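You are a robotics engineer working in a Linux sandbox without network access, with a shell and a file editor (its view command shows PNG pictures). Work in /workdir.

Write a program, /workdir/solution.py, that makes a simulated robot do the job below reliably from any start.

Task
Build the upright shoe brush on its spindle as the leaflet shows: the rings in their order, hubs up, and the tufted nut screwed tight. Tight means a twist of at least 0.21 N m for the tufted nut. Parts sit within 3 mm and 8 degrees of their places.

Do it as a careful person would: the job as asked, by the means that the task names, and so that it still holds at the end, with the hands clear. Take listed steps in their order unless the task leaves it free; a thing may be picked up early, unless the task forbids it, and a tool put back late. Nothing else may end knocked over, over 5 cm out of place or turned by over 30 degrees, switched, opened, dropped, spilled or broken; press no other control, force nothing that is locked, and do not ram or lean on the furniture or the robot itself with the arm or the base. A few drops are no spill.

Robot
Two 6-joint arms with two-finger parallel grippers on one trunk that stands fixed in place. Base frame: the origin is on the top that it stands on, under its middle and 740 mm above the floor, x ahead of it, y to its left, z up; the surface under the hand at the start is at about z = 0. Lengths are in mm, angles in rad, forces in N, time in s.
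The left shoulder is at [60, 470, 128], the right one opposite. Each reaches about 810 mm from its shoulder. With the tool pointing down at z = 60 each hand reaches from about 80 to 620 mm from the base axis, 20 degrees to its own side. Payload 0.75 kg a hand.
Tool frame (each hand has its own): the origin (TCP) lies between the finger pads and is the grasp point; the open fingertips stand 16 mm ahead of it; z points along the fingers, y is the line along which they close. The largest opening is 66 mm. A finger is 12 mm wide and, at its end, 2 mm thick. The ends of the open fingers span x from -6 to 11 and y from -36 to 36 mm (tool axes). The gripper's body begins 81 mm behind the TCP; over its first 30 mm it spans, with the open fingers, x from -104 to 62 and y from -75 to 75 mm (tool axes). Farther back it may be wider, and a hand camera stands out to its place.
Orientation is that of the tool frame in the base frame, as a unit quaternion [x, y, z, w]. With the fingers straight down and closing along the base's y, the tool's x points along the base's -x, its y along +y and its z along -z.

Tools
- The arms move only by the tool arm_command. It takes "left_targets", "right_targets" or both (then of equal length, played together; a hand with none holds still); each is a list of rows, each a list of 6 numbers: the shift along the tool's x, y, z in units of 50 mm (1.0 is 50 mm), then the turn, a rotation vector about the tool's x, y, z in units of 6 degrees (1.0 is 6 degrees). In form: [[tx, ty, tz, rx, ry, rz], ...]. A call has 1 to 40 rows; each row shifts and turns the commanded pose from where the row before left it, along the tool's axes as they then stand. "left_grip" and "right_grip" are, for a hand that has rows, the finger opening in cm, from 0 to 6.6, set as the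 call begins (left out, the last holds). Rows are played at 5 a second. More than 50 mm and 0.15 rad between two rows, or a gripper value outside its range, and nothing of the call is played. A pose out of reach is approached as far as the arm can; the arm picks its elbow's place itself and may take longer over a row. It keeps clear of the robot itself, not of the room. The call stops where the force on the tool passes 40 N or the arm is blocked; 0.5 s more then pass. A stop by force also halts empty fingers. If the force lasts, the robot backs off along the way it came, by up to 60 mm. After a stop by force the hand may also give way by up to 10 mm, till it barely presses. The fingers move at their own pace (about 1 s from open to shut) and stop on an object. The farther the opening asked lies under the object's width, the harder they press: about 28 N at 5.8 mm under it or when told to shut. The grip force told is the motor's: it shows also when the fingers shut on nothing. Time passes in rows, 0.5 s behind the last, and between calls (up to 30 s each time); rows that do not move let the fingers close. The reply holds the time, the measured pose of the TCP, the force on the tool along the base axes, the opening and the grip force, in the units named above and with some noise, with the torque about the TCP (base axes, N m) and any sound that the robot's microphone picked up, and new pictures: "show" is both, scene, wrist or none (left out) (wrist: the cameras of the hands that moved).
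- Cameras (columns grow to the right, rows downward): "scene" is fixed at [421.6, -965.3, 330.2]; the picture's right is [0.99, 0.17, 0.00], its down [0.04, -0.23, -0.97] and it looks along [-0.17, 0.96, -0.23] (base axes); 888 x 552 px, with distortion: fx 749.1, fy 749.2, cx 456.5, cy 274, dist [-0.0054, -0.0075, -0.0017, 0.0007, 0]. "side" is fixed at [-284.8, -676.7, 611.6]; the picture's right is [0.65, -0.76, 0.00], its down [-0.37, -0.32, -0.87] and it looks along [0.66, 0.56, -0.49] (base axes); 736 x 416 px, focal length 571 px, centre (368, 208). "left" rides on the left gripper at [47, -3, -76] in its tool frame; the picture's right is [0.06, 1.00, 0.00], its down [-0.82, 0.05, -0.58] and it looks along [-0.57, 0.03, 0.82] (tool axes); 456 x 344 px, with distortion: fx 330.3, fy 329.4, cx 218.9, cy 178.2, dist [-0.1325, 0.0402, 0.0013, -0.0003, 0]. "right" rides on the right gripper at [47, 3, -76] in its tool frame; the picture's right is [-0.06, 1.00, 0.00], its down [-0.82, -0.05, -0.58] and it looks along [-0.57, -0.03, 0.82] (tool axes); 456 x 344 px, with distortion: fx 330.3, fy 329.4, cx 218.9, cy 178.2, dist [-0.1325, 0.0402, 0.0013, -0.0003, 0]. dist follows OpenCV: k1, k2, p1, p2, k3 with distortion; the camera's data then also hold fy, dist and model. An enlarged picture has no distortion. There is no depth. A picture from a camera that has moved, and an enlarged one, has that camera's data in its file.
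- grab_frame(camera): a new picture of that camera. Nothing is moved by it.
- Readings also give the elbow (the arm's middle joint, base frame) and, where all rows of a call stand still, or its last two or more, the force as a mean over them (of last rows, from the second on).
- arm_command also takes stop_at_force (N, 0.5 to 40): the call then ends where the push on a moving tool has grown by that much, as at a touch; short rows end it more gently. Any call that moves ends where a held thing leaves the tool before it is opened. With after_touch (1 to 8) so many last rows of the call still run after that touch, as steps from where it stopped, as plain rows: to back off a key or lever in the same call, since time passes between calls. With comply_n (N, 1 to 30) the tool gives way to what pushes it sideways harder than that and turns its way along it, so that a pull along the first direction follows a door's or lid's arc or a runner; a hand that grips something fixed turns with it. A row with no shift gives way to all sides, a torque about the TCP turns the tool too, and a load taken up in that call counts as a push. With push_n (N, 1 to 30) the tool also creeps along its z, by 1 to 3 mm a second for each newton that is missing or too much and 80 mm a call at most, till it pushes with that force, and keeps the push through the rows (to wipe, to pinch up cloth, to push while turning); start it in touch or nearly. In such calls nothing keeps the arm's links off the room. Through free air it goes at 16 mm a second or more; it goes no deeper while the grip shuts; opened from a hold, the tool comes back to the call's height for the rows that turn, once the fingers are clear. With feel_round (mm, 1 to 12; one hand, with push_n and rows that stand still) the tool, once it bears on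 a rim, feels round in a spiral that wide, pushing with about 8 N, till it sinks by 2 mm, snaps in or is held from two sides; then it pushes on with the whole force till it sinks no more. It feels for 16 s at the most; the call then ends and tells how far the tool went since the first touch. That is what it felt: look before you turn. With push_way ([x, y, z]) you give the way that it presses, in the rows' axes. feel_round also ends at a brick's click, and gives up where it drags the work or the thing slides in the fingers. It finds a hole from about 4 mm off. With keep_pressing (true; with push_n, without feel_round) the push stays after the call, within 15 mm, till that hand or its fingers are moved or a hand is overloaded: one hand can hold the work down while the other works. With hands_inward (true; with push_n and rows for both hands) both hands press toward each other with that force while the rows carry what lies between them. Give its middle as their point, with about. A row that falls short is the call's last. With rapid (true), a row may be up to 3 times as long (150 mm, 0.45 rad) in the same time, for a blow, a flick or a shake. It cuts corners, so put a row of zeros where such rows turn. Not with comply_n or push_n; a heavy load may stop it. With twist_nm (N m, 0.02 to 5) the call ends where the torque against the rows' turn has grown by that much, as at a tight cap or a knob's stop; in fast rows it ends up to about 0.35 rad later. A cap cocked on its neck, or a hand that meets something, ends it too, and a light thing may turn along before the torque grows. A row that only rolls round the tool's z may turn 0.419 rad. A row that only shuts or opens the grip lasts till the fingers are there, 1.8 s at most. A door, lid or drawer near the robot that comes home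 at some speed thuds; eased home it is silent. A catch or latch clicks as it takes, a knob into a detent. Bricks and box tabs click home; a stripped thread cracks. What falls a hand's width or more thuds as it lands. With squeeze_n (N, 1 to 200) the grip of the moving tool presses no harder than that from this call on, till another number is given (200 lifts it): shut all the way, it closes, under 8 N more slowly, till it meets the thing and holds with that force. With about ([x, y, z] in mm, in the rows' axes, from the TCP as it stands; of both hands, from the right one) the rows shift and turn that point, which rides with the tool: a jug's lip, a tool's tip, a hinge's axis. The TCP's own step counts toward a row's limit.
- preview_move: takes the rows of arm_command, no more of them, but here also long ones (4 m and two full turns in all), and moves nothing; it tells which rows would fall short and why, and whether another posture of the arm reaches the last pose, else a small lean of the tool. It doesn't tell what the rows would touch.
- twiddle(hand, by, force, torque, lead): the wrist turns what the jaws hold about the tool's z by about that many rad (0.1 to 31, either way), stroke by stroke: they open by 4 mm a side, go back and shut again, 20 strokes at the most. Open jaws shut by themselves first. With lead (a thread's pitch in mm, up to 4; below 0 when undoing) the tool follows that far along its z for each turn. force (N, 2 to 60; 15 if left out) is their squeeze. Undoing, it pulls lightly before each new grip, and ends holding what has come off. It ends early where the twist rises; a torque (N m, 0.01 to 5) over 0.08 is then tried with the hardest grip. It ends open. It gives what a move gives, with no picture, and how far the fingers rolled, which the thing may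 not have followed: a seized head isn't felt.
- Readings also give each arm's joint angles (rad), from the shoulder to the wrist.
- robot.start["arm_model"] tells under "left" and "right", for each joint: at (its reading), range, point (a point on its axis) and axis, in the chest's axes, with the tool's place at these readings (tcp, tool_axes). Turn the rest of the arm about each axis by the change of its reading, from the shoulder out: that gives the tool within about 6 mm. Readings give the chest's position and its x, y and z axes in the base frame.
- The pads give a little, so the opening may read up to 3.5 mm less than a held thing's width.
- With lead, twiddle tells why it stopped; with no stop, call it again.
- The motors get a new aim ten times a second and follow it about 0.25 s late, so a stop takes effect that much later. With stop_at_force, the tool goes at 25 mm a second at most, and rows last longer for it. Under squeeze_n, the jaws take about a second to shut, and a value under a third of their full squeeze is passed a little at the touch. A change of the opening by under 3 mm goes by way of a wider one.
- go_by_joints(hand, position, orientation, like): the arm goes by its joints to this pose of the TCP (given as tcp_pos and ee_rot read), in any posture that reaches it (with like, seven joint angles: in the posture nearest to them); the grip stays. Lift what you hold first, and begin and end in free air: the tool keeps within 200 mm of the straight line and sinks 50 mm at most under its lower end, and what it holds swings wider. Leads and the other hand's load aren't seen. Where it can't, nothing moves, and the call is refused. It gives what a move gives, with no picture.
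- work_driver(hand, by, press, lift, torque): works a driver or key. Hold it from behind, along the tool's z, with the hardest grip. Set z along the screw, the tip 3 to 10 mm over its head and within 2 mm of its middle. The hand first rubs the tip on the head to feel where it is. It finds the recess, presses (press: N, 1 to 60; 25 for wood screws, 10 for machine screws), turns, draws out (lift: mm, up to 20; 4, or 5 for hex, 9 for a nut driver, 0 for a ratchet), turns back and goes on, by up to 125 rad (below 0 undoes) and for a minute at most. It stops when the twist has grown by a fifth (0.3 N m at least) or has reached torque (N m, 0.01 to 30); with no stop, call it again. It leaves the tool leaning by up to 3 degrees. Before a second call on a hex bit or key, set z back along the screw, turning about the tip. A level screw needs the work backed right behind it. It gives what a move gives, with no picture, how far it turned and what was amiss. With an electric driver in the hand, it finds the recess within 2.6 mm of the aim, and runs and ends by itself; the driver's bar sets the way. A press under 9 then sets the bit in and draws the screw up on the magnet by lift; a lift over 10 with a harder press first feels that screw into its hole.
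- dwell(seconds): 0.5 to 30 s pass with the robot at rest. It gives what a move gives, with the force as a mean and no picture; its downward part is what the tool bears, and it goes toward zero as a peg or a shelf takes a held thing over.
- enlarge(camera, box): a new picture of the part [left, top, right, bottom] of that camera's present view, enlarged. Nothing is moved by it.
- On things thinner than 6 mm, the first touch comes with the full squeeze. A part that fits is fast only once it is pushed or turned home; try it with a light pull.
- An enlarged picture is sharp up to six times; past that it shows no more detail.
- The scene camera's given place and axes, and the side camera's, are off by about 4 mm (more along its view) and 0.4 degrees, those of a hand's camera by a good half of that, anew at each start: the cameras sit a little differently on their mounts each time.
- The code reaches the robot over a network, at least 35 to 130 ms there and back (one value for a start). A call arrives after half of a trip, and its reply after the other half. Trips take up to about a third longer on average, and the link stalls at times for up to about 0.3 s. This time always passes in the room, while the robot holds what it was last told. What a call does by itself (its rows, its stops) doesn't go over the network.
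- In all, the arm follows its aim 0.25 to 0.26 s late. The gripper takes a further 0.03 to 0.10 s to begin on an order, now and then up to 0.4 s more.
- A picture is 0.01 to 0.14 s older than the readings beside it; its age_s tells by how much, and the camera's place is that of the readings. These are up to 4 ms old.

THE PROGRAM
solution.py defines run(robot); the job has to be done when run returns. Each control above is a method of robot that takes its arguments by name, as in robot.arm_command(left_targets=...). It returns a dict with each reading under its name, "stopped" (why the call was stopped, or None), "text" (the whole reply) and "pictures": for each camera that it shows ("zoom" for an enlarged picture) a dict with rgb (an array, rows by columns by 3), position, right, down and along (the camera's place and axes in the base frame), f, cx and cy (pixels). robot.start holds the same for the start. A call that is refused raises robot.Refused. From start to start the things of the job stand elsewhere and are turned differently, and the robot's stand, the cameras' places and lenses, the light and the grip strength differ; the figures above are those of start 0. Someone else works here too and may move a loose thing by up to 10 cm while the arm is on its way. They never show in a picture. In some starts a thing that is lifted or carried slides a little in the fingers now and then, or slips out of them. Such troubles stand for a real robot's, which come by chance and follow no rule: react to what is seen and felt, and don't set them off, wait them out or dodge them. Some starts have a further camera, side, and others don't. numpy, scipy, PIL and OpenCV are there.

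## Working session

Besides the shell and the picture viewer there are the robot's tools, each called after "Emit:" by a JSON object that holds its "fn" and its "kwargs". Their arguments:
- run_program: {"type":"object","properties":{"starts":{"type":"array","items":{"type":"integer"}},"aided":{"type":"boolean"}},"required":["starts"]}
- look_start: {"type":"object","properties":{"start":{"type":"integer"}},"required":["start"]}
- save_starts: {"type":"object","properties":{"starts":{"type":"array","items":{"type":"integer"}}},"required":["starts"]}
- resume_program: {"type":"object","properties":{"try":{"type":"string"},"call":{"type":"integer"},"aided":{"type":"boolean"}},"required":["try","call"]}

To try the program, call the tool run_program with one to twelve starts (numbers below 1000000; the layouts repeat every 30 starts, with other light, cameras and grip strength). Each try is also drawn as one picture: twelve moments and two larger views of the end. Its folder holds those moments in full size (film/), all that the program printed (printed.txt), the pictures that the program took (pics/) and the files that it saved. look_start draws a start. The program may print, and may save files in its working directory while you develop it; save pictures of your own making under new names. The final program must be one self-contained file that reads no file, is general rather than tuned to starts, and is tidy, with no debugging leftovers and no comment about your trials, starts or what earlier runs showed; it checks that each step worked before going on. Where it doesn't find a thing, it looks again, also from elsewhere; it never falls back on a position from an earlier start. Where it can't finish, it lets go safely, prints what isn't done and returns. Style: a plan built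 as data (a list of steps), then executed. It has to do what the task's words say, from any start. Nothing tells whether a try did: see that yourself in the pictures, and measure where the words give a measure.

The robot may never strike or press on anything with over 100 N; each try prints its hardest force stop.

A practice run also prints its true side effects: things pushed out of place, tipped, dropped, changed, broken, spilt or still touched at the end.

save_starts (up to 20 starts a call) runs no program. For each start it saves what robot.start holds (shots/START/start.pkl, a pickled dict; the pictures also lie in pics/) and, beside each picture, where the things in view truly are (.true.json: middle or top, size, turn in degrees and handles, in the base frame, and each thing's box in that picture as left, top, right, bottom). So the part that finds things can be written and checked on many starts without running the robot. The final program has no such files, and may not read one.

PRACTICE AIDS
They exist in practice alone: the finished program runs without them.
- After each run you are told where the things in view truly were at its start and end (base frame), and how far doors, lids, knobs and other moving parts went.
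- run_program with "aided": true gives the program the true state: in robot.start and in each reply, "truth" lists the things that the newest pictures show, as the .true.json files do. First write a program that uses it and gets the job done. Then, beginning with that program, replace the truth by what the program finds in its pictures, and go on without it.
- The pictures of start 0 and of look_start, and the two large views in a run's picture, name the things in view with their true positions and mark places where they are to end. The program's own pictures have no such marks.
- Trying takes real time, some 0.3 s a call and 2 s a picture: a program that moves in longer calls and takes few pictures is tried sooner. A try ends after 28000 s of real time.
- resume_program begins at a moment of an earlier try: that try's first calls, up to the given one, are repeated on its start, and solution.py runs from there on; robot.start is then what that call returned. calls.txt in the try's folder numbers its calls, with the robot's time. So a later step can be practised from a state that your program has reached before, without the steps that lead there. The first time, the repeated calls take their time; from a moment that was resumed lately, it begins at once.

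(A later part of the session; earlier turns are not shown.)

```bash
cd /workdir && cat src/50_stock.py src/60_handle.py src/70_spindle.py src/90_plan.py
```

```text
# ----------------------------------------------------------- finding things

ANY_HEADING = range(0, 360, 15)
SURVEY = {"left": [(320, 300, 20), (200, 300, 20), (280, 220, 140), (240, 100, 180), (280, 340, 180), (240, 380, 180)],
          "right": [(320, -300, -20), (200, -260, 0), (320, -180, -60), (360, -380, -100), (200, -380, -160),
                    (40, -180, -140)]}    # x, y and yaw of the hand
TABLE_PATCHES = [np.array([x, y, 0.0]) for x in (-40, 140, 320, 500) for y in (-400, -200, 0, 200, 400)]


def refresh(room):
    """Brings the calibration, and with it the place of each thing, up to date."""
    calibrate(room.arms, [group for group in room.records if group], [1, 0])
    for thing in room.things:
        if thing.sightings:
            close = [sighting for sighting in thing.sightings if sighting.doubt <= CLOSE]
            thing.place = at_height(np.median(locate(close[-1:] or thing.sightings, room.arms), axis=0), 0)


def set_down(room, thing, place):
    """Notes that a thing stands at a place where it has not been seen yet."""
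    thing.place, thing.sightings = at_height(place, 0), []
    room.records.append(thing.sightings)
    if thing not in room.things:
        room.things.append(thing)


def take_stock(room, view, sightings):
    """Enters what a picture shows, and strikes out what it shows to be gone."""
    room.things = [thing for thing in room.things if thing is room.spindle or not is_bare(view, thing.place, 14)]
    for sighting, place in zip(sightings, locate(sightings, room.arms) * [1, 1, 0]):
        large = sighting.kind is SPINDLE
        if room.stack and gap_to_rod(np.linspace(place, view.position, 40), room.spindle.place + UP * SEAT,
                                     room.spindle.place + UP * room.seat(), 30).min() < 0:
            continue
        known = [thing for thing in room.things
                 if (thing.kind is SPINDLE) == large and norm(thing.place - place) < (25 if large else 14)]
        thing = known[0] if known else room.spindle if large and room.spindle else Thing(sighting.kind, place)
        if not known:
            set_down(room, thing, place)
        thing.sightings.append(sighting)
        votes = [each.kind for each in thing.sightings]
        thing.kind = max(votes, key=lambda kind: votes.count(kind) * (2.5 if kind is WASHER else 1))


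def look_over(room, place, leans=(26, 45)):
    """Takes stock round a place. Returns the picture, or None if no hand can see there."""
    for arm in room.by_nearness(place):
        stance = room.choose(arm, lambda option: gaze_pose(place, 270, *option), product(ANY_HEADING, leans), least=25)
        if stance:
            room.go(arm, gaze_pose(place, 270, *stance), OPEN)
            view = wide_view(arm)
            take_stock(room, view, spot_things(view))
            return view
    return None


def of_kind(room, kind):
    """The things of a kind on the table, the best attested first."""
    return sorted((thing for thing in room.things if thing.kind is kind), key=lambda thing: -len(thing.sightings))


def search_order(room):
    """Places and leans from which to look over the table, from where a thing was last missed."""
    patches = sorted(TABLE_PATCHES + [room.missed_at], key=lambda patch: norm(patch - room.missed_at))
    return [(patch, leans) for leans, patch in product([(26, 45), (50, 5)], patches)]


def search(room, kind, count=1):
    """Looks over the table until so many upright things of a kind are known."""
    for look in search_order(room):
        if len(of_kind(room, kind)) >= count:
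            return of_kind(room, kind)
        look_over(room, *look)
    raise Setback("no %s was found on the table" % kind.name)


def survey(room):
    """Looks over the whole table with both hands, which also calibrates the arms."""
    for arm in room.arms:
        if arm.pose()[0][2] < 340:
            arm.play([arm.q + np.array([0, -0.3, 0, 0, 0.15, 0]) * share for share in (0.33, 0.66, 1)])
    rounds = {arm: [arm.need(np.array([x, y, 320.0]), tool_axes(yaw, 15)) for x, y, yaw in SURVEY[arm.side]]
              for arm in room.arms}
    for arm in room.arms:
        room.travel(arm, rounds[arm][0], OPEN)
    views = []
    for arm in room.arms:
        for q in rounds[arm]:
            room.travel(arm, q)
            views.append(wide_view(arm))
        find_eye(arm, [view for view in views if view.arm is arm])
    spots = [spot_things(view) for view in views]
    sightings = sum(spots, [])
    if len(sightings) < 8:
        raise Setback("too little of the brush is to be seen")
    kinds = dict.fromkeys(sighting.kind for sighting in sightings)
    calibrate(room.arms, [[each for each in sightings if each.kind is kind] for kind in kinds],
              [60, 50, 40, 30, 20, 12, 8, 4, 2, 1, 0])
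    map_table(room, views)
    for view, found in zip(views, spots):
        take_stock(room, view, found)
    refresh(room)
    room.spindle, *mistaken = search(room, SPINDLE)
    room.things = [thing for thing in room.things if thing not in mistaken]
    for kind in dict.fromkeys(PARTS):
        search(room, kind, PARTS.count(kind))


# ------------------------------------------------- picking up, putting down

HOVER = 45.0                              # over a grasp, from where a part is looked at
OVERHEAD = 28                             # the lean that puts the camera over the fingertips


def ajar(kind):
    return kind.width + 19


def missed(room, thing, message):
    """Strikes out a part, so that it will be looked for. Returns the setback to raise."""
    room.things = [other for other in room.things if other is not thing]
    room.missed_at = thing.place
    return Setback(message)


def choose_grasp(room, arm, thing, *leans):
    """A yaw and the first of the leans at which the fingers meet two flats of a thing, or None."""
    yaws = ANY_HEADING if thing.yaw is None else thing.yaw + 90 + np.arange(0, 360, 30 if thing.kind is NUT else 60)
    for lean in leans:
        yaw = room.choose(arm, lambda yaw: grasp_pose(thing, yaw, lean), yaws, (0, 20, HOVER), ajar(thing.kind), [thing])
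        if yaw is not None:
            return yaw, lean
    return None


def inspect_part(room, arm, thing, grasp):
    """Measures a part's place and yaw from over a grasp."""
    kind = thing.kind
    room.go(arm, raised(grasp_pose(thing, *grasp), HOVER), ajar(kind))
    view = close_view(arm, thing.place + UP * kind.shoulder, 33)
    fit = fit_outline(view, outline_of(kind, view.position - thing.place), thing.place, np.eye(3),
                      plan_grid(0, 10, 2 / view.scale(thing.place)), ANY_YAW / (2 if kind is NUT else 1), LEVEL)
    if fit.support < 0.33 or thing not in room.things:
        raise missed(room, thing, "the %s is not where it was seen" % kind.name)
    thing.yaw = heading(fit.axes[:, 0])
    thing.sightings.append(sight(view, kind, fit.place, kind.height, CLOSE, 1.0))
    refresh(room)


def pick(room, arm, thing, grasp):
    kind = thing.kind
    inspect_part(room, arm, thing, grasp)
    askew = wrap(thing.yaw + 90 - grasp[0], 30 if kind is NUT else 60)
    if abs(askew) > 6 and kind is not NUT:
        raise Setback("the %s is not turned as it was seen" % kind.name)
    pose = grasp_pose(thing, grasp[0] + np.clip(askew, -6, 6), grasp[1])
    arm.settle(*raised(pose, 12), within=0.8, tries=3)
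    arm.step(*pose)
    arm.grip(0)
    if abs(arm.opening - kind.width) > 3:
        raise missed(room, thing, "the fingers shut to %.1f mm on the %s" % (arm.opening, kind.name))
    position, axes = arm.pose()
    thing.hold = (thing.place - position) @ axes * [1, 0, 1], pose[1].T @ turn_z(np.radians(thing.yaw))
    room.things.remove(thing)
    arm.load = thing
    arm.glide(*raised(pose, HOVER))
    look_at_load(room, arm)
    if (arm.point(PINCH) - arm.point(thing.hold[0]))[2] > kind.pinch + 4.5:
        raise Setback("the %s has slid in the fingers" % kind.name)


def look_at_load(room, arm):
    """Measures how a part sits between the fingers. Returns the picture."""
    room.feel_load(arm)
    thing, kind = arm.load, arm.load.kind
    view = close_view(arm, arm.point(thing.hold[0]), 40 if kind is NUT else 30)
    position, tool = view.tool
    foot, axes = position + tool @ thing.hold[0], tool @ thing.hold[1]
    shifts = [plan_grid(UP * z, 6, 2 / view.scale(foot)) for z in (-6, -3, 0, 3)]
    fit = fit_outline(view, outline_of(kind, (view.position - foot) @ axes), foot, axes, shifts, (-7, 0, 7), LEVEL)
    if fit.support < 0.3:
        raise Setback("the %s is not to be made out between the fingers" % kind.name)
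    thing.hold = (fit.place - position) @ tool, tool.T @ fit.axes
    return view


def free_spots(room, kind, near, takers, keep_off=()):
    """Some roomy spots, the best first, at which each taker (an arm and a lean) can get at a part."""
    spots = plan_grid(np.array([360.0, 0, 0]), 400, 20).reshape(-1, 3)
    gaps = [room.fixtures(spots + UP * 10) - 30, spots[:, 0], norm((spots - near)[:, :2], axis=1)]
    gaps += [norm(spots - place, axis=1) - 100 for place in keep_off]
    gaps += [norm(spots - thing.place, axis=1) - thing.kind.radius - 20 * (thing is room.spindle)
             for thing in room.things]
    gaps = np.min(gaps, axis=0)
    stretch = sum(np.maximum(np.abs(norm((spots - arm.shoulder)[:, :2], axis=1) - 400 - lean) - 110 - lean, 0)
                  for arm, lean in takers)
    order = np.argsort(stretch + 0.1 * norm(spots - near, axis=1) - 2 * np.minimum(gaps, 80))

    def suits(spot):
        return all(choose_grasp(room, arm, Thing(kind, spot + unit(spot - arm.shoulder) * 10, yaw), lean)
                   for (arm, lean), yaw in product(takers, (0, 20, 40)))

    return list(islice(filter(suits, spots[order[gaps[order] > 42]][:150]), 6))


def put_down(room, arm, spots):
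    """Stands the held part on the first of these spots that proves free."""
    thing = arm.load
    for spot in spots:
        yaw = room.choose(arm, partial(carry_pose, thing, spot), ANY_HEADING, (0, HOVER), ajar(thing.kind))
        if yaw is None:
            continue
        room.go(arm, raised(carry_pose(thing, spot, yaw), HOVER))
        look_at_load(room, arm)
        pose = carry_pose(thing, spot, yaw)
        if arm.glide(*raised(pose, 4))[2] < 5:
            arm.glide(*raised(pose, -1.5), pace=3)
            room.feel_load(arm)
            set_down(room, thing, arm.point(thing.hold[0]))
            thing.yaw, arm.load = yaw, None
            arm.grip(ajar(thing.kind))
        arm.glide(*raised(pose, HOVER))
        if not arm.load:
            return
    raise Setback("there is no room to put the %s down" % thing.kind.name)


def move_part(room, thing, receiver, keep_off=()):
    """Moves a part to a free spot at which an arm can take it."""
    kind, leans = thing.kind, (0, 10, 50, OVERHEAD) if thing.kind is NUT else (OVERHEAD, 42, 14, 0, -30)
    for arm in room.by_nearness(thing.place):
        grasp = choose_grasp(room, arm, thing, *leans)
        if grasp and thing.yaw is None:
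            inspect_part(room, arm, thing, grasp)
            grasp = choose_grasp(room, arm, thing, *leans)
        if grasp:
            spots = partial(free_spots, room, kind, thing.place, [(arm, grasp[1]), (receiver, kind.lean)], keep_off)
            for spot in spots()[:1]:
                look_over(room, spot)
                pick(room, arm, thing, grasp)
                return put_down(room, arm, spots())
    raise Setback("no hand can pass the %s on" % kind.name)


# -------------------------------------------------------------- the spindle

TIP, HEXAGON_TOP = SPINDLE.height, 179.5
LOWEST_PINCH = 115.0                      # below it the spindle's tip would meet an overhead camera
NEAREST, FARTHEST = 250.0, 512.0          # from a shoulder, for fingers straight down over the tip
LOWEST_RING = SPINDLE._replace(width=51.0, pinch=47.0, past=0.0, lean=55)   # as a handle


def top_edges(room):
    """The outline of the spindle's tip, and of the washer round it once that is on."""
    tip = round_edge(SPINDLE.face, TIP, 36)
    return np.vstack([tip, round_edge(WASHER.face, room.seat(), 72)]) if WASHER in room.stack else tip


def view_spindle(room, arm):
    """Looks at the spindle from a new side. Returns the picture and the fits of its base and top."""
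    place = room.spindle.place
    pose = partial(gaze_pose, place + UP * 120, 165, lean=48)
    yaw = room.choose(arm, pose, [yaw for yaw in ANY_HEADING if norm(pose(yaw)[0] - arm.pose()[0]) > 40], least=15)
    if yaw is None:
        raise Setback("the %s hand cannot look at the spindle" % arm.side)
    room.go(arm, pose(yaw), OPEN)
    view = close_view(arm, place + UP * (100 if WASHER in room.stack else 75), 80)
    base = fit_outline(view, outline_of(SPINDLE, view.position - place), place, np.eye(3), plan_grid(0, 24, 1), [0], FLAT)
    return view, base, fit_outline(view, top_edges(room), base.place, np.eye(3), plan_grid(0, 6, 0.3), [0], FLAT)


def view_from_aside(room, arm):
    """Measures where the spindle stands, and returns the picture."""
    spindle = room.spindle
    view, base, tip = view_spindle(room, arm)
    if base.support < 0.2 or tip.support < 0.45:
        look_over(room, spindle.place)
        raise Setback("the spindle is not where it was seen")
    set_down(room, spindle, tip.place)
    spindle.sightings += [sight(view, SPINDLE, base.place, SPINDLE.shoulder, 0.6 if base.support > 0.7 else 3),
                          sight(view, SPINDLE, tip.place, TIP, CLOSE)]
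    return view


def view_from_above(room, arm):
    """Measures the spindle's tip, and the yaw of its hexagon."""
    spindle = room.spindle
    point = spindle.place + UP * (TIP + 32)
    yaw = room.choose(arm, lambda yaw: pinch_pose(point, yaw, OVERHEAD), ANY_HEADING)
    if yaw is None:
        raise Setback("the %s hand cannot get over the spindle" % arm.side)
    room.go(arm, pinch_pose(point, yaw, OVERHEAD))
    view = close_view(arm, spindle.place + UP * TIP, 30 if WASHER in room.stack else 17)
    hexagon = flat_edges(BORE, room.seat()) if WASHER in room.stack else flat_edges(SHAFT, HEXAGON_TOP)
    outline = np.vstack([top_edges(room), hexagon])
    fit = fit_outline(view, outline, spindle.place, np.eye(3), plan_grid(0, 7, 0.2), np.arange(-30, 30, 6), FLAT)
    if fit.support < 0.33:
        raise Setback("the spindle's tip is not to be made out")
    spindle.yaw = heading(fit.axes[:, 0])
    spindle.sightings.append(sight(view, SPINDLE, fit.place, TIP, CLOSE))
    refresh(room)


def span(arm, point):
    return norm((point - arm.shoulder - arm.errors[6:9])[:2])


def plan_slide(room, arm):
    """The goal to which the spindle is best slid for an arm, and the parts in its way."""
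    start, parts = room.spindle.place, [thing for thing in room.things if thing is not room.spindle]
    distance, plans = np.clip(span(arm, start), NEAREST + 15, FARTHEST - 10), []
    for angle in np.degrees(np.arange(-70, 71, 5) / distance):
        goal = at_height(arm.shoulder + arm.errors[6:9] + toward(heading(start - arm.shoulder) + angle) * distance, 0)
        blocking = [part for part in parts if gap_to_rod(part.place, start + unit(goal - start) * 10, goal,
                                                         SPINDLE.radius + part.kind.radius) < 10]
        cramped = max(150 - room.fixtures(goal + UP * 100), 0)
        plans.append((80 * len(blocking) + norm(goal - start) + cramped, angle, goal, blocking))
    return min(plans)[2:]


def slide_spindle(room, arm, goal):
    """Takes the spindle low down, by its shaft or its lowest ring, and slides it over the table."""
    spindle = room.spindle
    handle = Thing(SPINDLE if len(room.stack) < 2 else LOWEST_RING, spindle.place)
    pose_for, opening = partial(grasp_pose, handle, lean=handle.kind.lean), min(handle.kind.width + 32, OPEN)
    way, shifts = unit(goal - spindle.place), np.linspace(0, goal - spindle.place, 4)
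    yaws = sorted(spindle.yaw + 90 + np.arange(0, 360, 60), key=lambda yaw: abs(toward(yaw) @ way))
    options = (room.choose(arm, pose_for, yaws[:count], (0, 90, 180), opening, [spindle], 6, shifts)
               for count in (2, 4, 6))
    yaw = next((yaw for yaw in options if yaw is not None), None)
    if yaw is None:
        raise Setback("the spindle cannot be taken")
    position, axes = pose = pose_for(yaw)
    room.go(arm, raised(pose, 180), opening)
    arm.settle(*raised(pose, 175), within=1.5, tries=2)
    arm.glide(*raised(pose, 10), pace=15)
    arm.settle(*pose, within=1.0)
    arm.grip(0)
    if abs(arm.opening - handle.kind.width) < 6:
        end = position + goal - spindle.place
        lag = -arm.glide(end, axes, pace=3) @ way
        arm.glide(end + way * np.clip(lag, 0, 15), axes, pace=3)
        position = at_height(arm.pose()[0], position[2])
        arm.glide(position, axes, pace=3)
    arm.grip(opening)
    set_down(room, spindle, spindle.place + position - pose[0])
    arm.glide(position + UP * 180, axes, pace=15)


def within_upright_reach(room):
    leeway = 6 if room.stack else 0
    return NEAREST - leeway < span(room.by_nearness(room.spindle.place)[0], room.spindle.place) < FARTHEST + leeway


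def ready_spindle(room):
    """Measures the spindle, and slides it if no hand could turn the nut on it where it stands."""
    for _ in range(5):
        arm = room.by_nearness(room.spindle.place)[0]
        view_from_aside(room, arm)
        view_from_above(room, arm)
        if within_upright_reach(room):
            return
        goal, blocking = plan_slide(room, arm)
        for part in blocking:
            move_part(room, part, arm, np.linspace(room.spindle.place, goal, 4))
        if not blocking:
            slide_spindle(room, arm, goal)
    raise Setback("the spindle is out of reach for the nut")


def lowest_foot(room, kind):
    """How far down the shaft the hand can take a part."""
    return max(room.seat() + 0.5, 0 if kind.lean > 40 else LOWEST_PINCH - kind.pinch)


def threading_yaw(room, arm, kind, pose_for):
    """The best yaw for a part that matches the shaft's, or None if the arm has none."""
    depth = TIP + 30 - lowest_foot(room, kind)
    return room.choose(arm, partial(pose_for, room.spindle.place + UP * (TIP + 30)),
                       room.spindle.yaw + np.arange(0, 360, 60), (0, -depth / 2, -depth), ajar(kind), [room.spindle])


def find_tip(room, view):
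    """Where the spindle stands, by its tip in a picture that also shows the held part."""
    fit = fit_outline(view, top_edges(room), room.spindle.place, np.eye(3), plan_grid(0, 6, 0.15), [0], FLAT)
    if fit.support < 0.35:
        raise Setback("the spindle's tip does not show under the %s" % view.arm.load.kind.name)
    return fit.place


def let_down(room, arm):
    """Takes the held part over the tip, sights the tip through its bore and lets it down the shaft."""
    thing, kind, place = arm.load, arm.load.kind, room.spindle.place
    yaw = threading_yaw(room, arm, kind, partial(carry_pose, thing))
    if yaw is None:
        raise Setback("the %s cannot be turned to match the shaft" % kind.name)

    def pose(z, twist=0):
        return carry_pose(thing, place + UP * z, yaw + twist)

    def held_up(z, twist=0):
        short = arm.step(*pose(z, twist))[2]
        stuck = short > 5 and short - arm.step(*pose(z - 6, twist))[2] < -4
        room.feel_load(arm)
        return stuck

    room.go(arm, pose(TIP + 30))
    slant = arm.point(arm.eye) - arm.point(thing.hold[0]) - UP * kind.height / 2
    place = place + at_height(slant, 0) * (20 + kind.height / 2) / slant[2]
    arm.settle(*pose(TIP + 20), within=1.2, tries=2)
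    place = find_tip(room, look_at_load(room, arm))
    arm.settle(*pose(TIP + 8))
    if held_up(TIP - 10):
        raise Setback("the %s caught on the spindle's tip" % kind.name)
    entered, low = max(HEXAGON_TOP - 9, room.seat() - 2), lowest_foot(room, kind)
    if all(held_up(entered, twist) for twist in (0, 4, -4, 8, -8)):
        raise Setback("the %s does not go onto the hexagon" % kind.name)
    find_tip(room, look_at_load(room, arm))
    for z in np.linspace(entered, low, int(np.ceil((entered - low) / 18)) + 1)[1:]:
        if held_up(z):
            raise Setback("the %s sticks on the shaft" % kind.name)
    arm.load = None
    arm.grip(ajar(kind))
    arm.glide(*pose(TIP + 32 - kind.pinch), pace=15)


def is_seated(room, kind):
    """Looks whether a part of this kind lies on top of the stack."""
    view = view_from_aside(room, room.by_nearness(room.spindle.place)[0])
    seat, top = room.spindle.place + UP * room.seat(), UP * kind.height
    leeway = 2.6 + 0.028 * (TIP - room.seat() - kind.height)
    shifts = [plan_grid(UP * z, leeway / 4, 0.3) for z in np.arange(-8, 8.1, 0.5)]
    fit = fit_outline(view, round_edge(kind.face, kind.height), seat, np.eye(3), shifts, [0], FLAT)
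    heights = np.arange(-20, 20, 0.1)
    misses = view.pixel(seat + top + UP * heights[:, None]) - view.pixel(fit.place + top)
    height = heights[norm(misses, axis=1).argmin()]
    trace("seat", kind.name, fit.support, height)
    hub = kind.height - kind.shoulder     # its foot may be taken for its top
    if fit.support < 0.38 or not -leeway - hub < height < leeway:
        return False
    room.spindle.sightings.insert(0, sight(view, SPINDLE, fit.place - UP * room.seat(), room.seat() + kind.height, 0.4))
    return True


def put_on(room, kind):
    """Gets a part onto the stack, and sees that it is there."""
    if not (room.unsure and is_seated(room, kind)):
        if room.unsure or not within_upright_reach(room):
            ready_spindle(room)
        arms = [arm for arm in room.by_nearness(room.spindle.place) if threading_yaw(
            room, arm, kind, lambda foot, yaw: pinch_pose(foot + UP * (kind.pinch + 12), yaw + 90, kind.lean)) is not None]
        if not arms:
            raise Setback("no hand reaches over the spindle")
        let_down(room, fetch(room, kind, arms))
    if not is_seated(room, kind):
        raise Setback("the %s does not show in its place" % kind.name)
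    if kind is not WASHER:
        view_from_above(room, room.by_nearness(room.spindle.place)[0])
    room.spindle.bulges.append((kind.radius, room.seat() + kind.shoulder))
    room.stack.append(kind)


# ----------------------------------------------------------------- the plan

PARTS = [COLLAR, STIFF, FIBRE, STIFF, SOFT, FIBRE, SOFT, WASHER, NUT]   # the leaflet's order
Step = namedtuple("Step", "name work tries")
PLAN = [Step("find the parts", survey, 2),
        Step("make the spindle ready", ready_spindle, 4),
        *(Step("put on the " + kind.name, partial(put_on, kind=kind), 10) for kind in PARTS[:-1]),
        Step("start the tufted nut", start_nut, 10),
        Step("screw the tufted nut tight", tighten_nut, 4)]


def let_go(room):
    """Frees both hands: each rises clear, and puts down what it holds."""
    for arm in room.arms:
        room.feel_load(arm)
        if not arm.load and 5 < arm.opening < 40:   # shut fingers may stick in a bore, so they stay shut
            arm.grip(50)
        point = arm.point(PINCH)
        at_spindle = room.spindle and norm((point - room.spindle.place)[:2]) < 45
        rise = (TIP + (45 if arm.load else 32) if at_spindle else 65) - point[2]
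        if rise > 5:
            arm.glide(*raised(arm.pose(), rise))
        if arm.load:
            put_down(room, arm, free_spots(room, arm.load.kind, point, [(arm, arm.load.kind.lean)]))


def carry_out(room, step):
    """Tries a step until it has worked. Each step checks its own result and raises Setback if need be."""
    room.barred = []
    for attempt in range(step.tries):
        try:
            room.unsure = attempt > 0
            if room.unsure:
                let_go(room)
            step.work(room)
            return True
        except (Setback, room.robot.Refused) as setback:
            print("%s: %s" % (step.name, setback))
    return False


def run(robot):
    room = Room(robot)
    for number, step in enumerate(PLAN):
        if not carry_out(room, step):
            print("not done: " + "; ".join(step.name for step in PLAN[number:]))
            break
    try:
        let_go(room)
        for arm in room.arms:
            room.park(arm)
    except (Setback, robot.Refused) as setback:
        print("clearing the hands: %s" % setback)
```

```bash
cd /workdir && cat src/65_fallen.py; cat dev/t_fuzz.py dev/fuzz.sh dev/build.sh dev/ed.py
```

```text
# --------------------------------------------------- parts that have fallen

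SPOKES = circle(1, 0, 20)[:, :2]


def strangeness(room, view, known):
    """A picture that is 1 where something unknown shows, -1 on table and base, 0 where it can't tell."""
    tint = tints(view.rgb)
    pixels = np.dstack(np.meshgrid(*map(np.arange, view.rgb.shape[1::-1])))
    rays = np.array([view.on_level(pixels[2::4, 2::4], z) for z in np.arange(0, min(view.position[2], 270), 7.5)])
    gaps = [room.fixtures(rays[::2]) - 4] + [gap_to_post(rays[::4], arm.shoulder, 75, 170) for arm in room.arms]
    gaps += [np.min(rays[:1, ..., :2] - room.edges, axis=-1) - 12, room.walls[1] - 40 - rays[:1, ..., 1]]
    gaps += [thing.gap(rays[3:] if thing is room.spindle else rays[:5]) for thing in known]
    free = cv2.resize(np.uint8(np.min([gap.min(axis=0) for gap in gaps], axis=0) > 4), view.rgb.shape[1::-1])
    ground = is_table(tint) | is_blue(tint)
    strange = cv2.morphologyEx(free & ~ground & (unshaded(view, pixels) > 0.5), cv2.MORPH_CLOSE, np.ones((3, 3)))
    return np.where(strange, 1, -np.float32(ground))


def strays(room, view, known):
    """The places where a picture shows something unknown of about a part's size."""
    mask = cv2.morphologyEx(np.uint8(strangeness(room, view, known) > 0), cv2.MORPH_OPEN, np.ones((5, 5)))
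    _, _, stats, middles = cv2.connectedComponentsWithStats(mask)
    places = view.on_level(middles[1:], 15)
    return [place for place, area in zip(places, stats[1:, cv2.CC_STAT_AREA])
            if 150 < area / view.scale(place) ** 2 < 3600 and norm(place - view.position) < 600]


def is_plain_disc(kind):
    """Collar and washer are alike on both sides."""
    return kind.face == kind.radius


def rims_of(kind, middle, axis):
    """Rings of points on a part, from its underside to its top, given the middle of its wide half."""
    bore, neck = (0.1, kind.radius - 1) if kind is NUT else (7, kind.face)
    profile = [(bore, 0), (kind.radius - 0.4, 0), (kind.radius - 0.4, kind.shoulder)]
    profile += [] if is_plain_disc(kind) else [(neck, kind.shoulder), (kind.face, kind.height)]
    radii, heights = np.transpose(profile + [(bore, kind.height)])[..., None, None]
    across = toward(heading(axis) + 90)
    spokes = SPOKES @ [across, np.cross(axis, across)]
    return middle + radii * spokes + (heights - kind.shoulder / 2) * axis


def shadow_of(view, kind, rims):
    """The pixels that a part covers, but for those where the collar's steel mirrors the table."""
    ahead = np.roll(rims, -1, axis=1)
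    facets = np.stack([rims[:-1], ahead[:-1], ahead[1:], rims[1:]], axis=2)
    normals, ray = unit(np.cross(ahead[:-1] - rims[:-1], rims[1:] - rims[:-1])), unit(rims[0, 0] - view.position)
    slant = normals @ ray
    shown = (slant < 0) & ((ray[2] > 2 * slant * normals[..., 2]) | (kind is not COLLAR))
    shadow = np.zeros(view.rgb.shape[:2], np.uint8)
    for band, mine in zip(np.int32(np.clip(view.pixel(facets), -999, 999) * 16), shown):
        cv2.fillPoly(shadow, list(band[mine]), 1, shift=4)
    return shadow


def fit_shadows(kind, views, masks, place, levels):
    """The middle and axis at which a part, resting on one of the levels, best covers what is strange."""
    def resting(x, level):
        axis = turn_z(x[2] / 25) @ turn_y(x[3] / 25) @ UP
        return at_height(x, level - rims_of(kind, 0, axis)[..., 2].min()), axis

    def misfit(x, level):
        rims = rims_of(kind, *resting(x, level))
        shadows = [shadow_of(view, kind, rims) for view in views]
        cover = sum(cv2.mean(mask, shadow)[0] * cv2.countNonZero(shadow) for mask, shadow in zip(masks, shadows))
        return -cover * (1 - 0.08 * abs(np.sin(2 * x[3] / 25)))   # most things lie flat or on their edge

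    def descend(x, level, steps):
        simplex = np.vstack([x, x + 6 * np.eye(4)])
        found = minimize(misfit, x, level, "Nelder-Mead", options=dict(initial_simplex=simplex, maxfev=steps))
        return found.fun, tuple(found.x), level

    seeds = [(0, 0), (0, 180)] + list(product(range(0, 360, 60), (35, 90, 145)))
    tries = sorted(descend(np.r_[place[:2], np.radians(seed) * 25], level, 70) for seed, level in product(seeds, levels))
    return resting(*min(descend(np.array(x), level, 200) for _, x, level in tries[:5])[1:])


def examine(room, kind, place, known):
    """Looks at something from several sides. Its middle and axis if it is a part of this kind, else None."""
    views = []
    for side, arm in product((0, 120, 240), room.by_nearness(place)):
        stances = [(side + off + 180 * (lean > 26), lean) for off in (-30, -15, 0, 15, 30) for lean in (-8, 0, 50, 60)]
        stance = room.choose(arm, lambda option: gaze_pose(place, 120, *option), stances, least=20)
        if stance and all(abs(wrap(heading(view.position - place) - side)) > 50 for view in views):
            room.go(arm, gaze_pose(place, 120, *stance), OPEN)
            views.append(wide_view(arm))
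    if not views:
        return None
    masks = [strangeness(room, view, known) for view in views]
    on_base = norm((place - room.spindle.place)[:2]) < SPINDLE.radius + 10
    middle, axis = fit_shadows(kind, views, masks, place, [0, SPINDLE.shoulder][:1 + on_base])
    shadows = [shadow_of(view, kind, rims_of(kind, middle, axis)) for view in views]
    inside, near = np.array(shadows) > 0, np.array([cv2.dilate(shadow, np.ones((21, 21))) for shadow in shadows]) > 0
    strange, ground = np.greater(masks, 0), np.less(masks, 0)
    match = np.sum(inside & strange) / max(np.sum(near & strange | inside & ground), 0.5 * inside.sum(), 1)
    trace("shadow", kind, middle, axis, match, views, shadows, masks)
    if match < 0.62:
        return None
    tint = np.median(np.array([tints(view.rgb) for view in views])[inside & strange], axis=0)
    named = name_spot(kind.radius, tint, tint)
    return (middle, axis) if named is kind or (kind in (COLLAR, NUT) and named is not WASHER) else None


def righting_lean(axes, axis):
    """The lean of the hand at which an axis, gripped with these tool axes, would point up."""
    return np.degrees(np.arctan2(axis @ axes[:, 0], -axis @ axes[:, 2]))


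def choose_righting_grasp(room, kind, middle, axis):
    """An arm, a pose across the part from which it is best turned upright, and the end to go up."""
    ends = [axis, -axis] if is_plain_disc(kind) else [axis]
    yaws = ANY_HEADING if abs(axis[2]) > 0.98 else heading(axis) + np.array([0, 180])
    options = []
    for end, yaw, lean in product(ends, yaws, range(-50, 46, 5)):
        axes = tool_axes(yaw, lean)
        point = middle + 3 * axes[:, 2] - axis * (kind.shoulder / 2 - min(kind.shoulder / 2, 8))
        needed = righting_lean(axes, end)
        options.append((int(max(-needed - 30, 2 * (needed - 35), 0) // 15), end,
                        pinch_pose(at_height(point, max(point[2], 7)), yaw, lean)))
    for rank, arm in product(range(10), room.by_nearness(middle)):
        best = room.choose(arm, lambda option: option[2], [each for each in options if each[0] == rank], (0, 30, 60))
        if best:
            return arm, best[2], best[1]
    raise Setback("the fallen %s lies where no hand can take it" % kind.name)


def stand_up(room, kind, middle, axis):
    """Takes a fallen part across its width, turns it top up as far as the hand can, and lays it down."""
    arm, pose, end = choose_righting_grasp(room, kind, middle, axis)
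    thing = Thing(kind, at_height(middle, 0))
    thing.bulges.append((kind.radius + 3, rims_of(kind, middle, axis)[..., 2].max()))
    room.things.append(thing)
    try:
        room.go(arm, raised(pose, 60), OPEN)
    finally:
        room.things.remove(thing)
    arm.settle(*raised(pose, 35), within=0.8)
    arm.step(*raised(pose, 17))
    arm.step(*pose)
    arm.grip(0)
    arm.glide(*raised(pose, 60))
    needed = righting_lean(pose[1], end)
    lean = np.clip(needed, np.clip(needed + 35, -78, -45), 45)
    held = (rims_of(kind, middle, axis).reshape(-1, 3) - pose[0]) @ pose[1]
    upward = tool_axes(0, lean)[2]
    height = max(2 - np.min((held - PINCH) @ upward), 6 - np.min((BODY_BALLS[:, :3] - PINCH) @ upward - BODY_BALLS[:, 3]))
    for spot in free_spots(room, kind, middle, [(arm, kind.lean)]):
        pose_for = partial(pinch_pose, spot + UP * height, lean=lean)
        yaw = room.choose(arm, pose_for, ANY_HEADING, (0, 35, 70), least=10)
        if yaw is not None and arm.opening > kind.radius:
            room.go(arm, raised(pose_for(yaw), 70))
            arm.glide(*raised(pose_for(yaw), 12))
            arm.settle(*raised(pose_for(yaw), 12), within=1.5, tries=2)
            arm.step(*pose_for(yaw))
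            pose = pose_for(yaw)
            break
    else:
        arm.glide(*pose)
    arm.grip(OPEN)
    arm.glide(*raised(pose, 70))
    return at_height(arm.point(PINCH), 0)


def recover(room, kind):
    """Looks for a part that has been moved or has fallen, until it stands upright on the table."""
    left, before = PARTS[len(room.stack):], of_kind(room, kind)
    looks, turns, passed = search_order(room), 0, []
    while looks and turns < 5:
        view = look_over(room, *looks.pop(0))
        room.things = [room.spindle] + before + [thing for other in dict.fromkeys(left) if other is not kind
                                                 for thing in of_kind(room, other)[:left.count(other)]]
        for place in sorted(strays(room, view, room.things) if view else [], key=lambda p: norm(p - room.missed_at)):
            lie = sum(norm(place - each) < 25 for each in passed) < 2 and examine(room, kind, place, room.things)
            if not lie:
                passed.append(place)
                continue
            middle, axis = lie
            if (abs(axis[2]) if is_plain_disc(kind) else axis[2]) > 0.9 and middle[2] < kind.shoulder / 2 + 4.5:
                if norm(middle - room.found_at) > 22:
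                    room.found_at = middle
                    return set_down(room, Thing(kind, middle), middle)
                # It could not be picked up here, so it only looks upright.
                middle, axis, room.found_at = at_height(middle, kind.height - kind.shoulder / 2), -UP, UP * 1e3
            room.missed_at = stand_up(room, kind, middle, axis)
            looks, turns = search_order(room), turns + 1
            break
    raise Setback("no %s was found standing on the table" % kind.name)


def fetch(room, kind, arms):
    """Takes a part into one of these hands, by way of the other hand if need be. Returns the arm."""
    while len(of_kind(room, kind)) < PARTS[len(room.stack):].count(kind):
        recover(room, kind)
    thing = of_kind(room, kind)[0]
    for _ in range(3):
        for arm in (arm for arm in room.by_nearness(thing.place) if arm in arms):
            grasp = choose_grasp(room, arm, thing, kind.lean)
            if grasp and thing.yaw is None:
                inspect_part(room, arm, thing, grasp)
                grasp = choose_grasp(room, arm, thing, kind.lean)
            if grasp:
                pick(room, arm, thing, grasp)
                return arm
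        move_part(room, thing, arms[0])
    raise Setback("the %s cannot be brought to the spindle" % kind.name)
# kinematics-only fuzz: python t_fuzz.py first last  (perfect motion/perception, one thing moved <=100 mm)
from off import *
import time,io,contextlib
G={};S.trace=lambda*a:None
def command(s,q): s.goal=q;return q
def watch(s,qs):
    room=G['room'];q=joint_line([s.q]+list(qs),[.03]*5+[.2])
    f=sys._getframe(2)
    while f.f_code.co_name in('step','settle','glide','play','ease','held_up','<genexpr>'):f=f.f_back
    who=f.f_code.co_name
    near=[t for t in room.things if norm((t.place-s.point(PINCH))[:2])<12 or norm((t.place-s.pose(qs[-1])[0])[:2])<12 or (t is room.spindle and who=='slide_spindle')]
    g=room.clearance(s,q,s.opening,near)
    if g.min()<G['gap'][0]:
        i,b=np.unravel_index(g.argmin(),g.shape);c,r=s.balls(q[i],s.opening);c=c[0,b]
        ob=[t.kind.name for t in room.things if t not in near and abs(t.gap(c)-r[b]-g.min())<1e-3] or ['fixture' if abs(room.fixtures(c)-r[b]-g.min())<1e-3 else 'arm']
        G['gap']=(float(round(g.min(),1)),'%s:%d'%(who,f.f_lineno-f.f_code.co_firstlineno),ob[0],'ball%d'%b,c.round().astype(int).tolist())
def play(s,commands,grip=None,**o):
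    if grip is not None:s.opening=grip
    if len(commands):watch(s,commands);s.q=commands[-1];G['rows']+=len(commands)
def swing(s,q): s.goal=q;s.q=q;s.aim_known=True
def grip(s,o,**k):
    if o==0:
        f=sys._getframe(1).f_locals;o=f['handle'].kind.width if 'handle' in f else f['kind'].width if 'kind' in f else NUT.width
    s.opening=o
def roll(s,d,**k):
    q=s.q+np.eye(6)[5]*s.sign*np.radians(d);watch(s,[q]);s.q=s.goal=q;s.twist=max(G['room'].turned+d-2150,0)*.011
Arm.command,Arm.play,Arm.swing,Arm.grip,Arm.roll=command,play,swing,grip,roll
def view(arm,*a):
    v=View.__new__(View);v.arm,v.q,v.f,v.centre=arm,arm.q,330,np.array([220,170]);v.update();return v
def fit(view,outline,place,axes,*a):
    f=sys._getframe(1);who=f.f_code.co_name
    if who=='inspect_part':
        t=f.f_locals['thing'];axes=turn_z(np.radians(t.true_yaw if t.yaw is None else t.yaw))
    if who=='view_from_above':axes=turn_z(np.radians(G['room'].spindle.true_yaw))
    if who=='is_seated':return Fit(place,axes,.9 if G['on']>len(G['room'].stack) else 0)
    return Fit(place,axes,.9)
_ld=S.let_down
def ld(room,arm): _ld(room,arm);G['on']+=1
S.let_down=ld
S.wide_view=S.close_view=view;S.fit_outline=fit;S.refresh=S.spot_things=S.take_stock=lambda*a:None
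def make(seed):
    rng=np.random.default_rng(seed);n=seed%30;T=truth(n);room=Room(Fake(n));R=turn_z(rng.normal(0,.03));d=np.r_[rng.normal(0,8,2),0]
    for k,t in zip(K,T):
        th=Thing(k,R@at_height(t['centre'],0)+d);th.true_yaw=rng.uniform(0,60);room.things.append(th)
    room.spindle=room.things[0];L=T[10];a=L['yaw']+90+heading(R[:,0]);c=R@L['centre']+d;room.walls=np.array([c[0]+155,585])
    room.leaflet=at_height(c+turn_z(np.radians(a))@[-96,210,0],0),a
    room.things=[room.things[i] for i in rng.permutation(10)]
    for arm in room.arms:
        arm.errors=rng.normal(0,1,15).clip(-1.7,1.7)*USUAL_ERRORS;arm.q=arm.goal=np.array([0.4,-0.35,1.6,0,1.9,0])
    return room,rng
def shove(room,rng):
    th=room.spindle if rng.random()<.4 else room.things[rng.integers(len(room.things))]
    for _ in range(50):
        p=th.place+toward(rng.uniform(0,360))*rng.uniform(30,100);r=th.kind.radius
        if min([norm(p-o.place)-r-o.kind.radius for o in room.things if o is not th]+[room.fixtures(p+UP*5)-r])>GAP:
            th.place=p;return '%s->%d,%d@%d'%(th.kind.name,p[0],p[1],len(room.stack))
GAP=float(os.environ.get('GAP',12))
def one(seed):
    room,rng=make(seed);G.update(room=room,gap=(99,''),rows=0,on=0);when=rng.integers(1,11);out=io.StringIO();ok=True;t0=time.time();what=None
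    with contextlib.redirect_stdout(out):
        for i,step in enumerate(PLAN[1:],1):
            if i==when:what=shove(room,rng)
            if not carry_out(room,step):ok=False;break
        try:
            let_go(room);[room.park(a) for a in room.arms]
        except Setback as e:print('park',e)
    L=[l for l in out.getvalue().split('\n') if l and 'took a twist of 0' not in l]
    if L or G['gap'][0]<-2 or len(sys.argv)<3:print(seed,'ok' if ok else 'FAIL',what,G['gap'],'%ds'%(time.time()-t0),{l:L.count(l) for l in L},flush=True)
    return room
if __name__=='__main__':
    for seed in range(int(sys.argv[1]),int(sys.argv[-1])+1):one(seed)
#!/bin/sh
# fuzz.sh first count
cd /workdir/dev; export OMP_NUM_THREADS=1 OPENBLAS_NUM_THREADS=1
h=$(($2/2))
timeout 560 python t_fuzz.py $1 $(($1+h-1)) > /tmp/f0.txt 2>&1 & sleep 2; timeout 560 python t_fuzz.py $(($1+h)) $(($1+$2-1)) > /tmp/f1.txt 2>&1; wait
cat /tmp/f0.txt /tmp/f1.txt | grep -v '^ ' | cut -c1-240
#!/bin/sh
# dev/build.sh [extra files]: concatenates src/*.py (+ extras) into solution.py
cd /workdir && cat src/*.py "$@" > solution.py && python -c "import ast;ast.parse(open('solution.py').read())" && wc -l solution.py
def sub(p,*pairs):
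    p='/workdir/'+p;s=open(p).read()
    for a,b in zip(pairs[::2],pairs[1::2]):
        assert a in s,(p,a)
        s=s.replace(a,b)
    open(p,'w').write(s)
def between(p,a,b,new):
    p='/workdir/'+p;s=open(p).read();i=s.index(a);j=s.index(b,i) if b else len(s);open(p,'w').write(s[:i]+new+s[j:])
```

```bash
cd /workdir && sed -n '/145.5 #99/,/183.1 #128/p' runs/032_start4/trace.txt | cut -c1-200; echo; sed -n '/161.3 #120/,$p' runs/032_start29/trace.txt | cut -c1-200
```

```text
 145.5 #99     truth 9:((300,56,230),127,1)
 145.5 #99 step [305.4  56.4 219.4] miss [-0.4  0.5  2.1] F [-8.7 13.4 -6.7] w 28.10
 145.5 #99 UPSET 4.00
 146.7 #100     truth 9:((297,77,229),121,0)
 146.7 #100 glide [301.8  77.5 218.7] miss [ 0.7 -0.2  1.2] F [  8.5 -13.5   5.1] w 28.10
 146.7 #101 fit look_at_load f010 sup 0.59 d [ 0.18 -0.03 -0.14] turn [ 0.  -0.  -1.5] at [300.4  80.9 213.1]
 146.7 #101 fit find_tip f010 sup 0.27 d [-2.6 -0.3  0. ] turn [ 0.    0.   -0.02] at [304.4  57.2   0. ]
 146.7 #101 >let_go 
 148.1 #102       truth 9:((297,78,256),121,0)
 148.1 #102   glide [301.8  78.3 245.4] miss [0.  0.9 1.4] F [-8.  12.2 -7. ] w 28.10
 148.1 #102   >put_down  left ([200. 180.   0.] [180. 160.   0.] [180. 180.   0.] [440. 160.   0.] [160. 160.   0.] [440. 180.   0.])
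 153.5 #103         truth 9:((197,177,61),59,0)
 154.5 #105     fit look_at_load f011 sup 0.54 d [ 0.04  0.03 -0.01] turn [-0.   -0.    0.03] at [201.1 180.8  44.6]
 156.2 #106         truth 9:((196,177,19),59,0)
 156.2 #106     glide [198.1 178.6   8.2] miss [ 0.   1.4 -1.2] F [ 1.1 -1.5  3.8] w 28.10
 157.1 #107         truth 9:((195,177,16),59,0)
 157.1 #107     glide [197.8 178.6   4.9] miss [-0.3  1.3  1. ] F [ 2.7  0.5 12. ] w 28.10
 158.1 #108     grip 47.30 w 45.00 N 0.10 tw -0.00 [195.4 180.9   3.6]
 159.7 #109     glide [197.2 176.5  50.8] miss [-0.9  -0.72  0.37] F [-0.5 -1.3 -5.5] w 47.20
 159.7 #109 >pick  left <tufted nut [199.8 181.3]> (585 0)
 159.7 #109   >inspect_part  left <tufted nut [199.8 181.3]> (585 0)
 160.6 #111     fit inspect_part f012 sup 0.63 d [ 0.38 -0.05 -0.65] turn [  0.  -0. -16.] at [200.1 181.3  -0.7]
 162.5 #113   step [198.3 179.7  17.9] miss [ 0.4  0.6 -1.1] F [ 1.1 -0.9  3.8] w 47.20
 163.3 #114   step [198.  179.9   6.3] miss [ 0.15  0.75 -0.67] F [ 1.7 -1.5  2.5] w 47.20
 164.5 #115   grip 0 w 28.40 N 20.70 tw 0.05 [197.4 179.9   5.5]
 166.1 #116       truth 9:((195,177,62),59,0)
 166.1 #116   glide [197.2 179.   52.2] miss [-0.67 -0.1   0.19] F [ 1.2  0.7 -5.8] w 28.40
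 166.1 #117   fit look_at_load f013 sup 0.57 d [-0.55  0.27 -0.38] turn [ 0.   -0.    0.42] at [198.9 181.4  46.1]
 170.4 #118     truth 9:((283,121,248),121,0)
 171.4 #119     truth 9:((284,121,248),121,0)
 171.4 #119 UPSET 0
 173.1 #120     truth 9:((296,78,227),121,1)
 173.1 #120 glide [300.3  79.3 216.6] miss [-0.8  1.7 -0.9] F [-6.8 11.  -6.7] w 28.40
 173.1 #121 fit look_at_load f014 sup 0.60 d [-0.01  0.06 -0.09] turn [ 0.   -0.   -0.21] at [299.2  81.8 210.3]
 173.1 #121 fit find_tip f014 sup 0.43 d [-2.2 -0.2  0. ] turn [-0.    0.   -0.01] at [304.8  57.2   0. ]
 174.2 #122     truth 9:((306,58,221),122,1)
 175.0 #123     truth 9:((302,54,220),122,1)
 175.0 #123 step [306.2  54.8 209.6] miss [ 0.1 -0.1 -1.9] F [  9.8 -14.6   4.9] w 28.40
 175.8 #124     truth 9:((306,57,221),121,1)
 176.6 #125     truth 9:((302,54,222),121,1)
 176.6 #125 step [306.2  55.1 211.6] miss [0.09 0.21 0.19] F [ 10.2 -14.1   4.5] w 28.40
 177.4 #126     truth 9:((301,54,212),121,0)
 177.4 #126 step [305.6  55.  201.4] miss [-0.5  0.2  1.5] F [  9.5 -14.3   5.3] w 28.40
 182.3 #127     truth 0:((298,54,100),-96,0) 9:((298,54,211),152,0)
 182.3 #127 roll 330.00 w 28.40 N 21.10 tw 0.10 [304.   55.3 200.3]
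 183.1 #128     truth 0:((298,55,100),-96,0) 9:((297,55,211),152,0)

 161.3 #120     truth 9:((267,0,233),115,1)
 161.3 #120 roll -328.58 w 28.10 N 32.80 tw -0.04 [268.8  -0.9 222. ]
 161.3 #120 UPSET 0
 162.5 #121     truth 9:((263,29,230),115,1)
 162.5 #121 glide [264.8  27.9 218.7] miss [-1.8 -1.3  1.2] F [  7.  -15.8   6.1] w 28.10
 162.5 #122 fit look_at_load f011 sup 0.59 d [-0.01  0.06 -0.03] turn [ 0.01 -0.03 -0.  ] at [263.4  30.8 212.5]
 162.5 #122 fit find_tip f011 sup 0.74 d [0.02 0.05 0.  ] turn [ 0.    0.   -0.03] at [270.5   8.6   0. ]
 163.7 #123     truth 9:((274,10,223),116,1)
 164.6 #124     truth 9:((269,6,221),116,1)
 164.6 #124 step [271.3   4.9 210.3] miss [-0.26 -0.74 -0.43] F [ 10.4 -19.3   6.2] w 28.10
 165.4 #125     truth 9:((274,9,222),116,1)
 166.2 #126     truth 9:((270,7,222),116,1)
 166.2 #126 step [271.9   6.1 210.9] miss [0.37 0.45 0.08] F [  9.5 -18.8   6.8] w 28.10
 167.1 #127     truth 9:((273,9,222),116,1)
 167.9 #128     truth 9:((270,7,222),116,0)
 167.9 #128 step [271.7   6.2 211.1] miss [0.21 0.53 0.36] F [  7.8 -14.5   3.9] w 28.10
 168.8 #129     truth 9:((273,9,223),116,1)
 169.6 #130     truth 9:((270,6,222),116,0)
 169.6 #130 step [271.4   5.7 210.7] miss [-0.16  0.01 -0.03] F [  6.5 -15.2   4.6] w 28.10
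 170.5 #131     truth 9:((270,7,213),116,1)
 170.5 #131 step [271.5   5.7 201.7] miss [-0.   0.1  2.4] F [  7.5 -16.3   6. ] w 28.10
 174.9 #132     truth 9:((270,7,211),147,0)
 174.9 #132 roll 330.00 w 28.10 N 33.10 tw 0.08 [273.1   6.7 200. ]
 175.8 #133     truth 0:((270,7,100),-95,0)
 175.8 #133 step [272.7   7.3 199.9] miss [-0.4  0.5 -5. ] F [ -8.   19.2 -17. ] w 28.10
 175.8 #133 pull -0.03 -1.82 True
 180.2 #135     truth 0:((270,9,100),-93,0) 9:((270,9,212),121,0)
 180.2 #135 roll -334.45 w 28.10 N 33.10 tw -0.10 [271.8   8.  200.9]
 181.1 #136     truth 9:((269,9,220),121,0)
 181.1 #136 step [271.6   8.6 209.1] miss [-0.2  0.6  2.2] F [-8.5 15.7 -8.4] w 28.10
 182.0 #137     truth 9:((269,10,231),121,0)
 182.0 #137 step [271.6   9.  219.4] miss [-0.   0.3  2.3] F [-8.4 16.  -7.6] w 28.10
 182.0 #137 >let_go 
 182.0 #137   !SETBACK the left hand cannot reach [270.  11. 259.]
 182.0 #137 END real 276.44 cpu 7.33 [((270, 9, 100), -93, 0), ((97, 8, 7), 145, 0), ((274, -332, 12), 149, 0), ((206, -117, 12), -174, 0), ((318, 250, 12), 109, 0), ((408, 64, 12), 94, 0), ((181, -20
```

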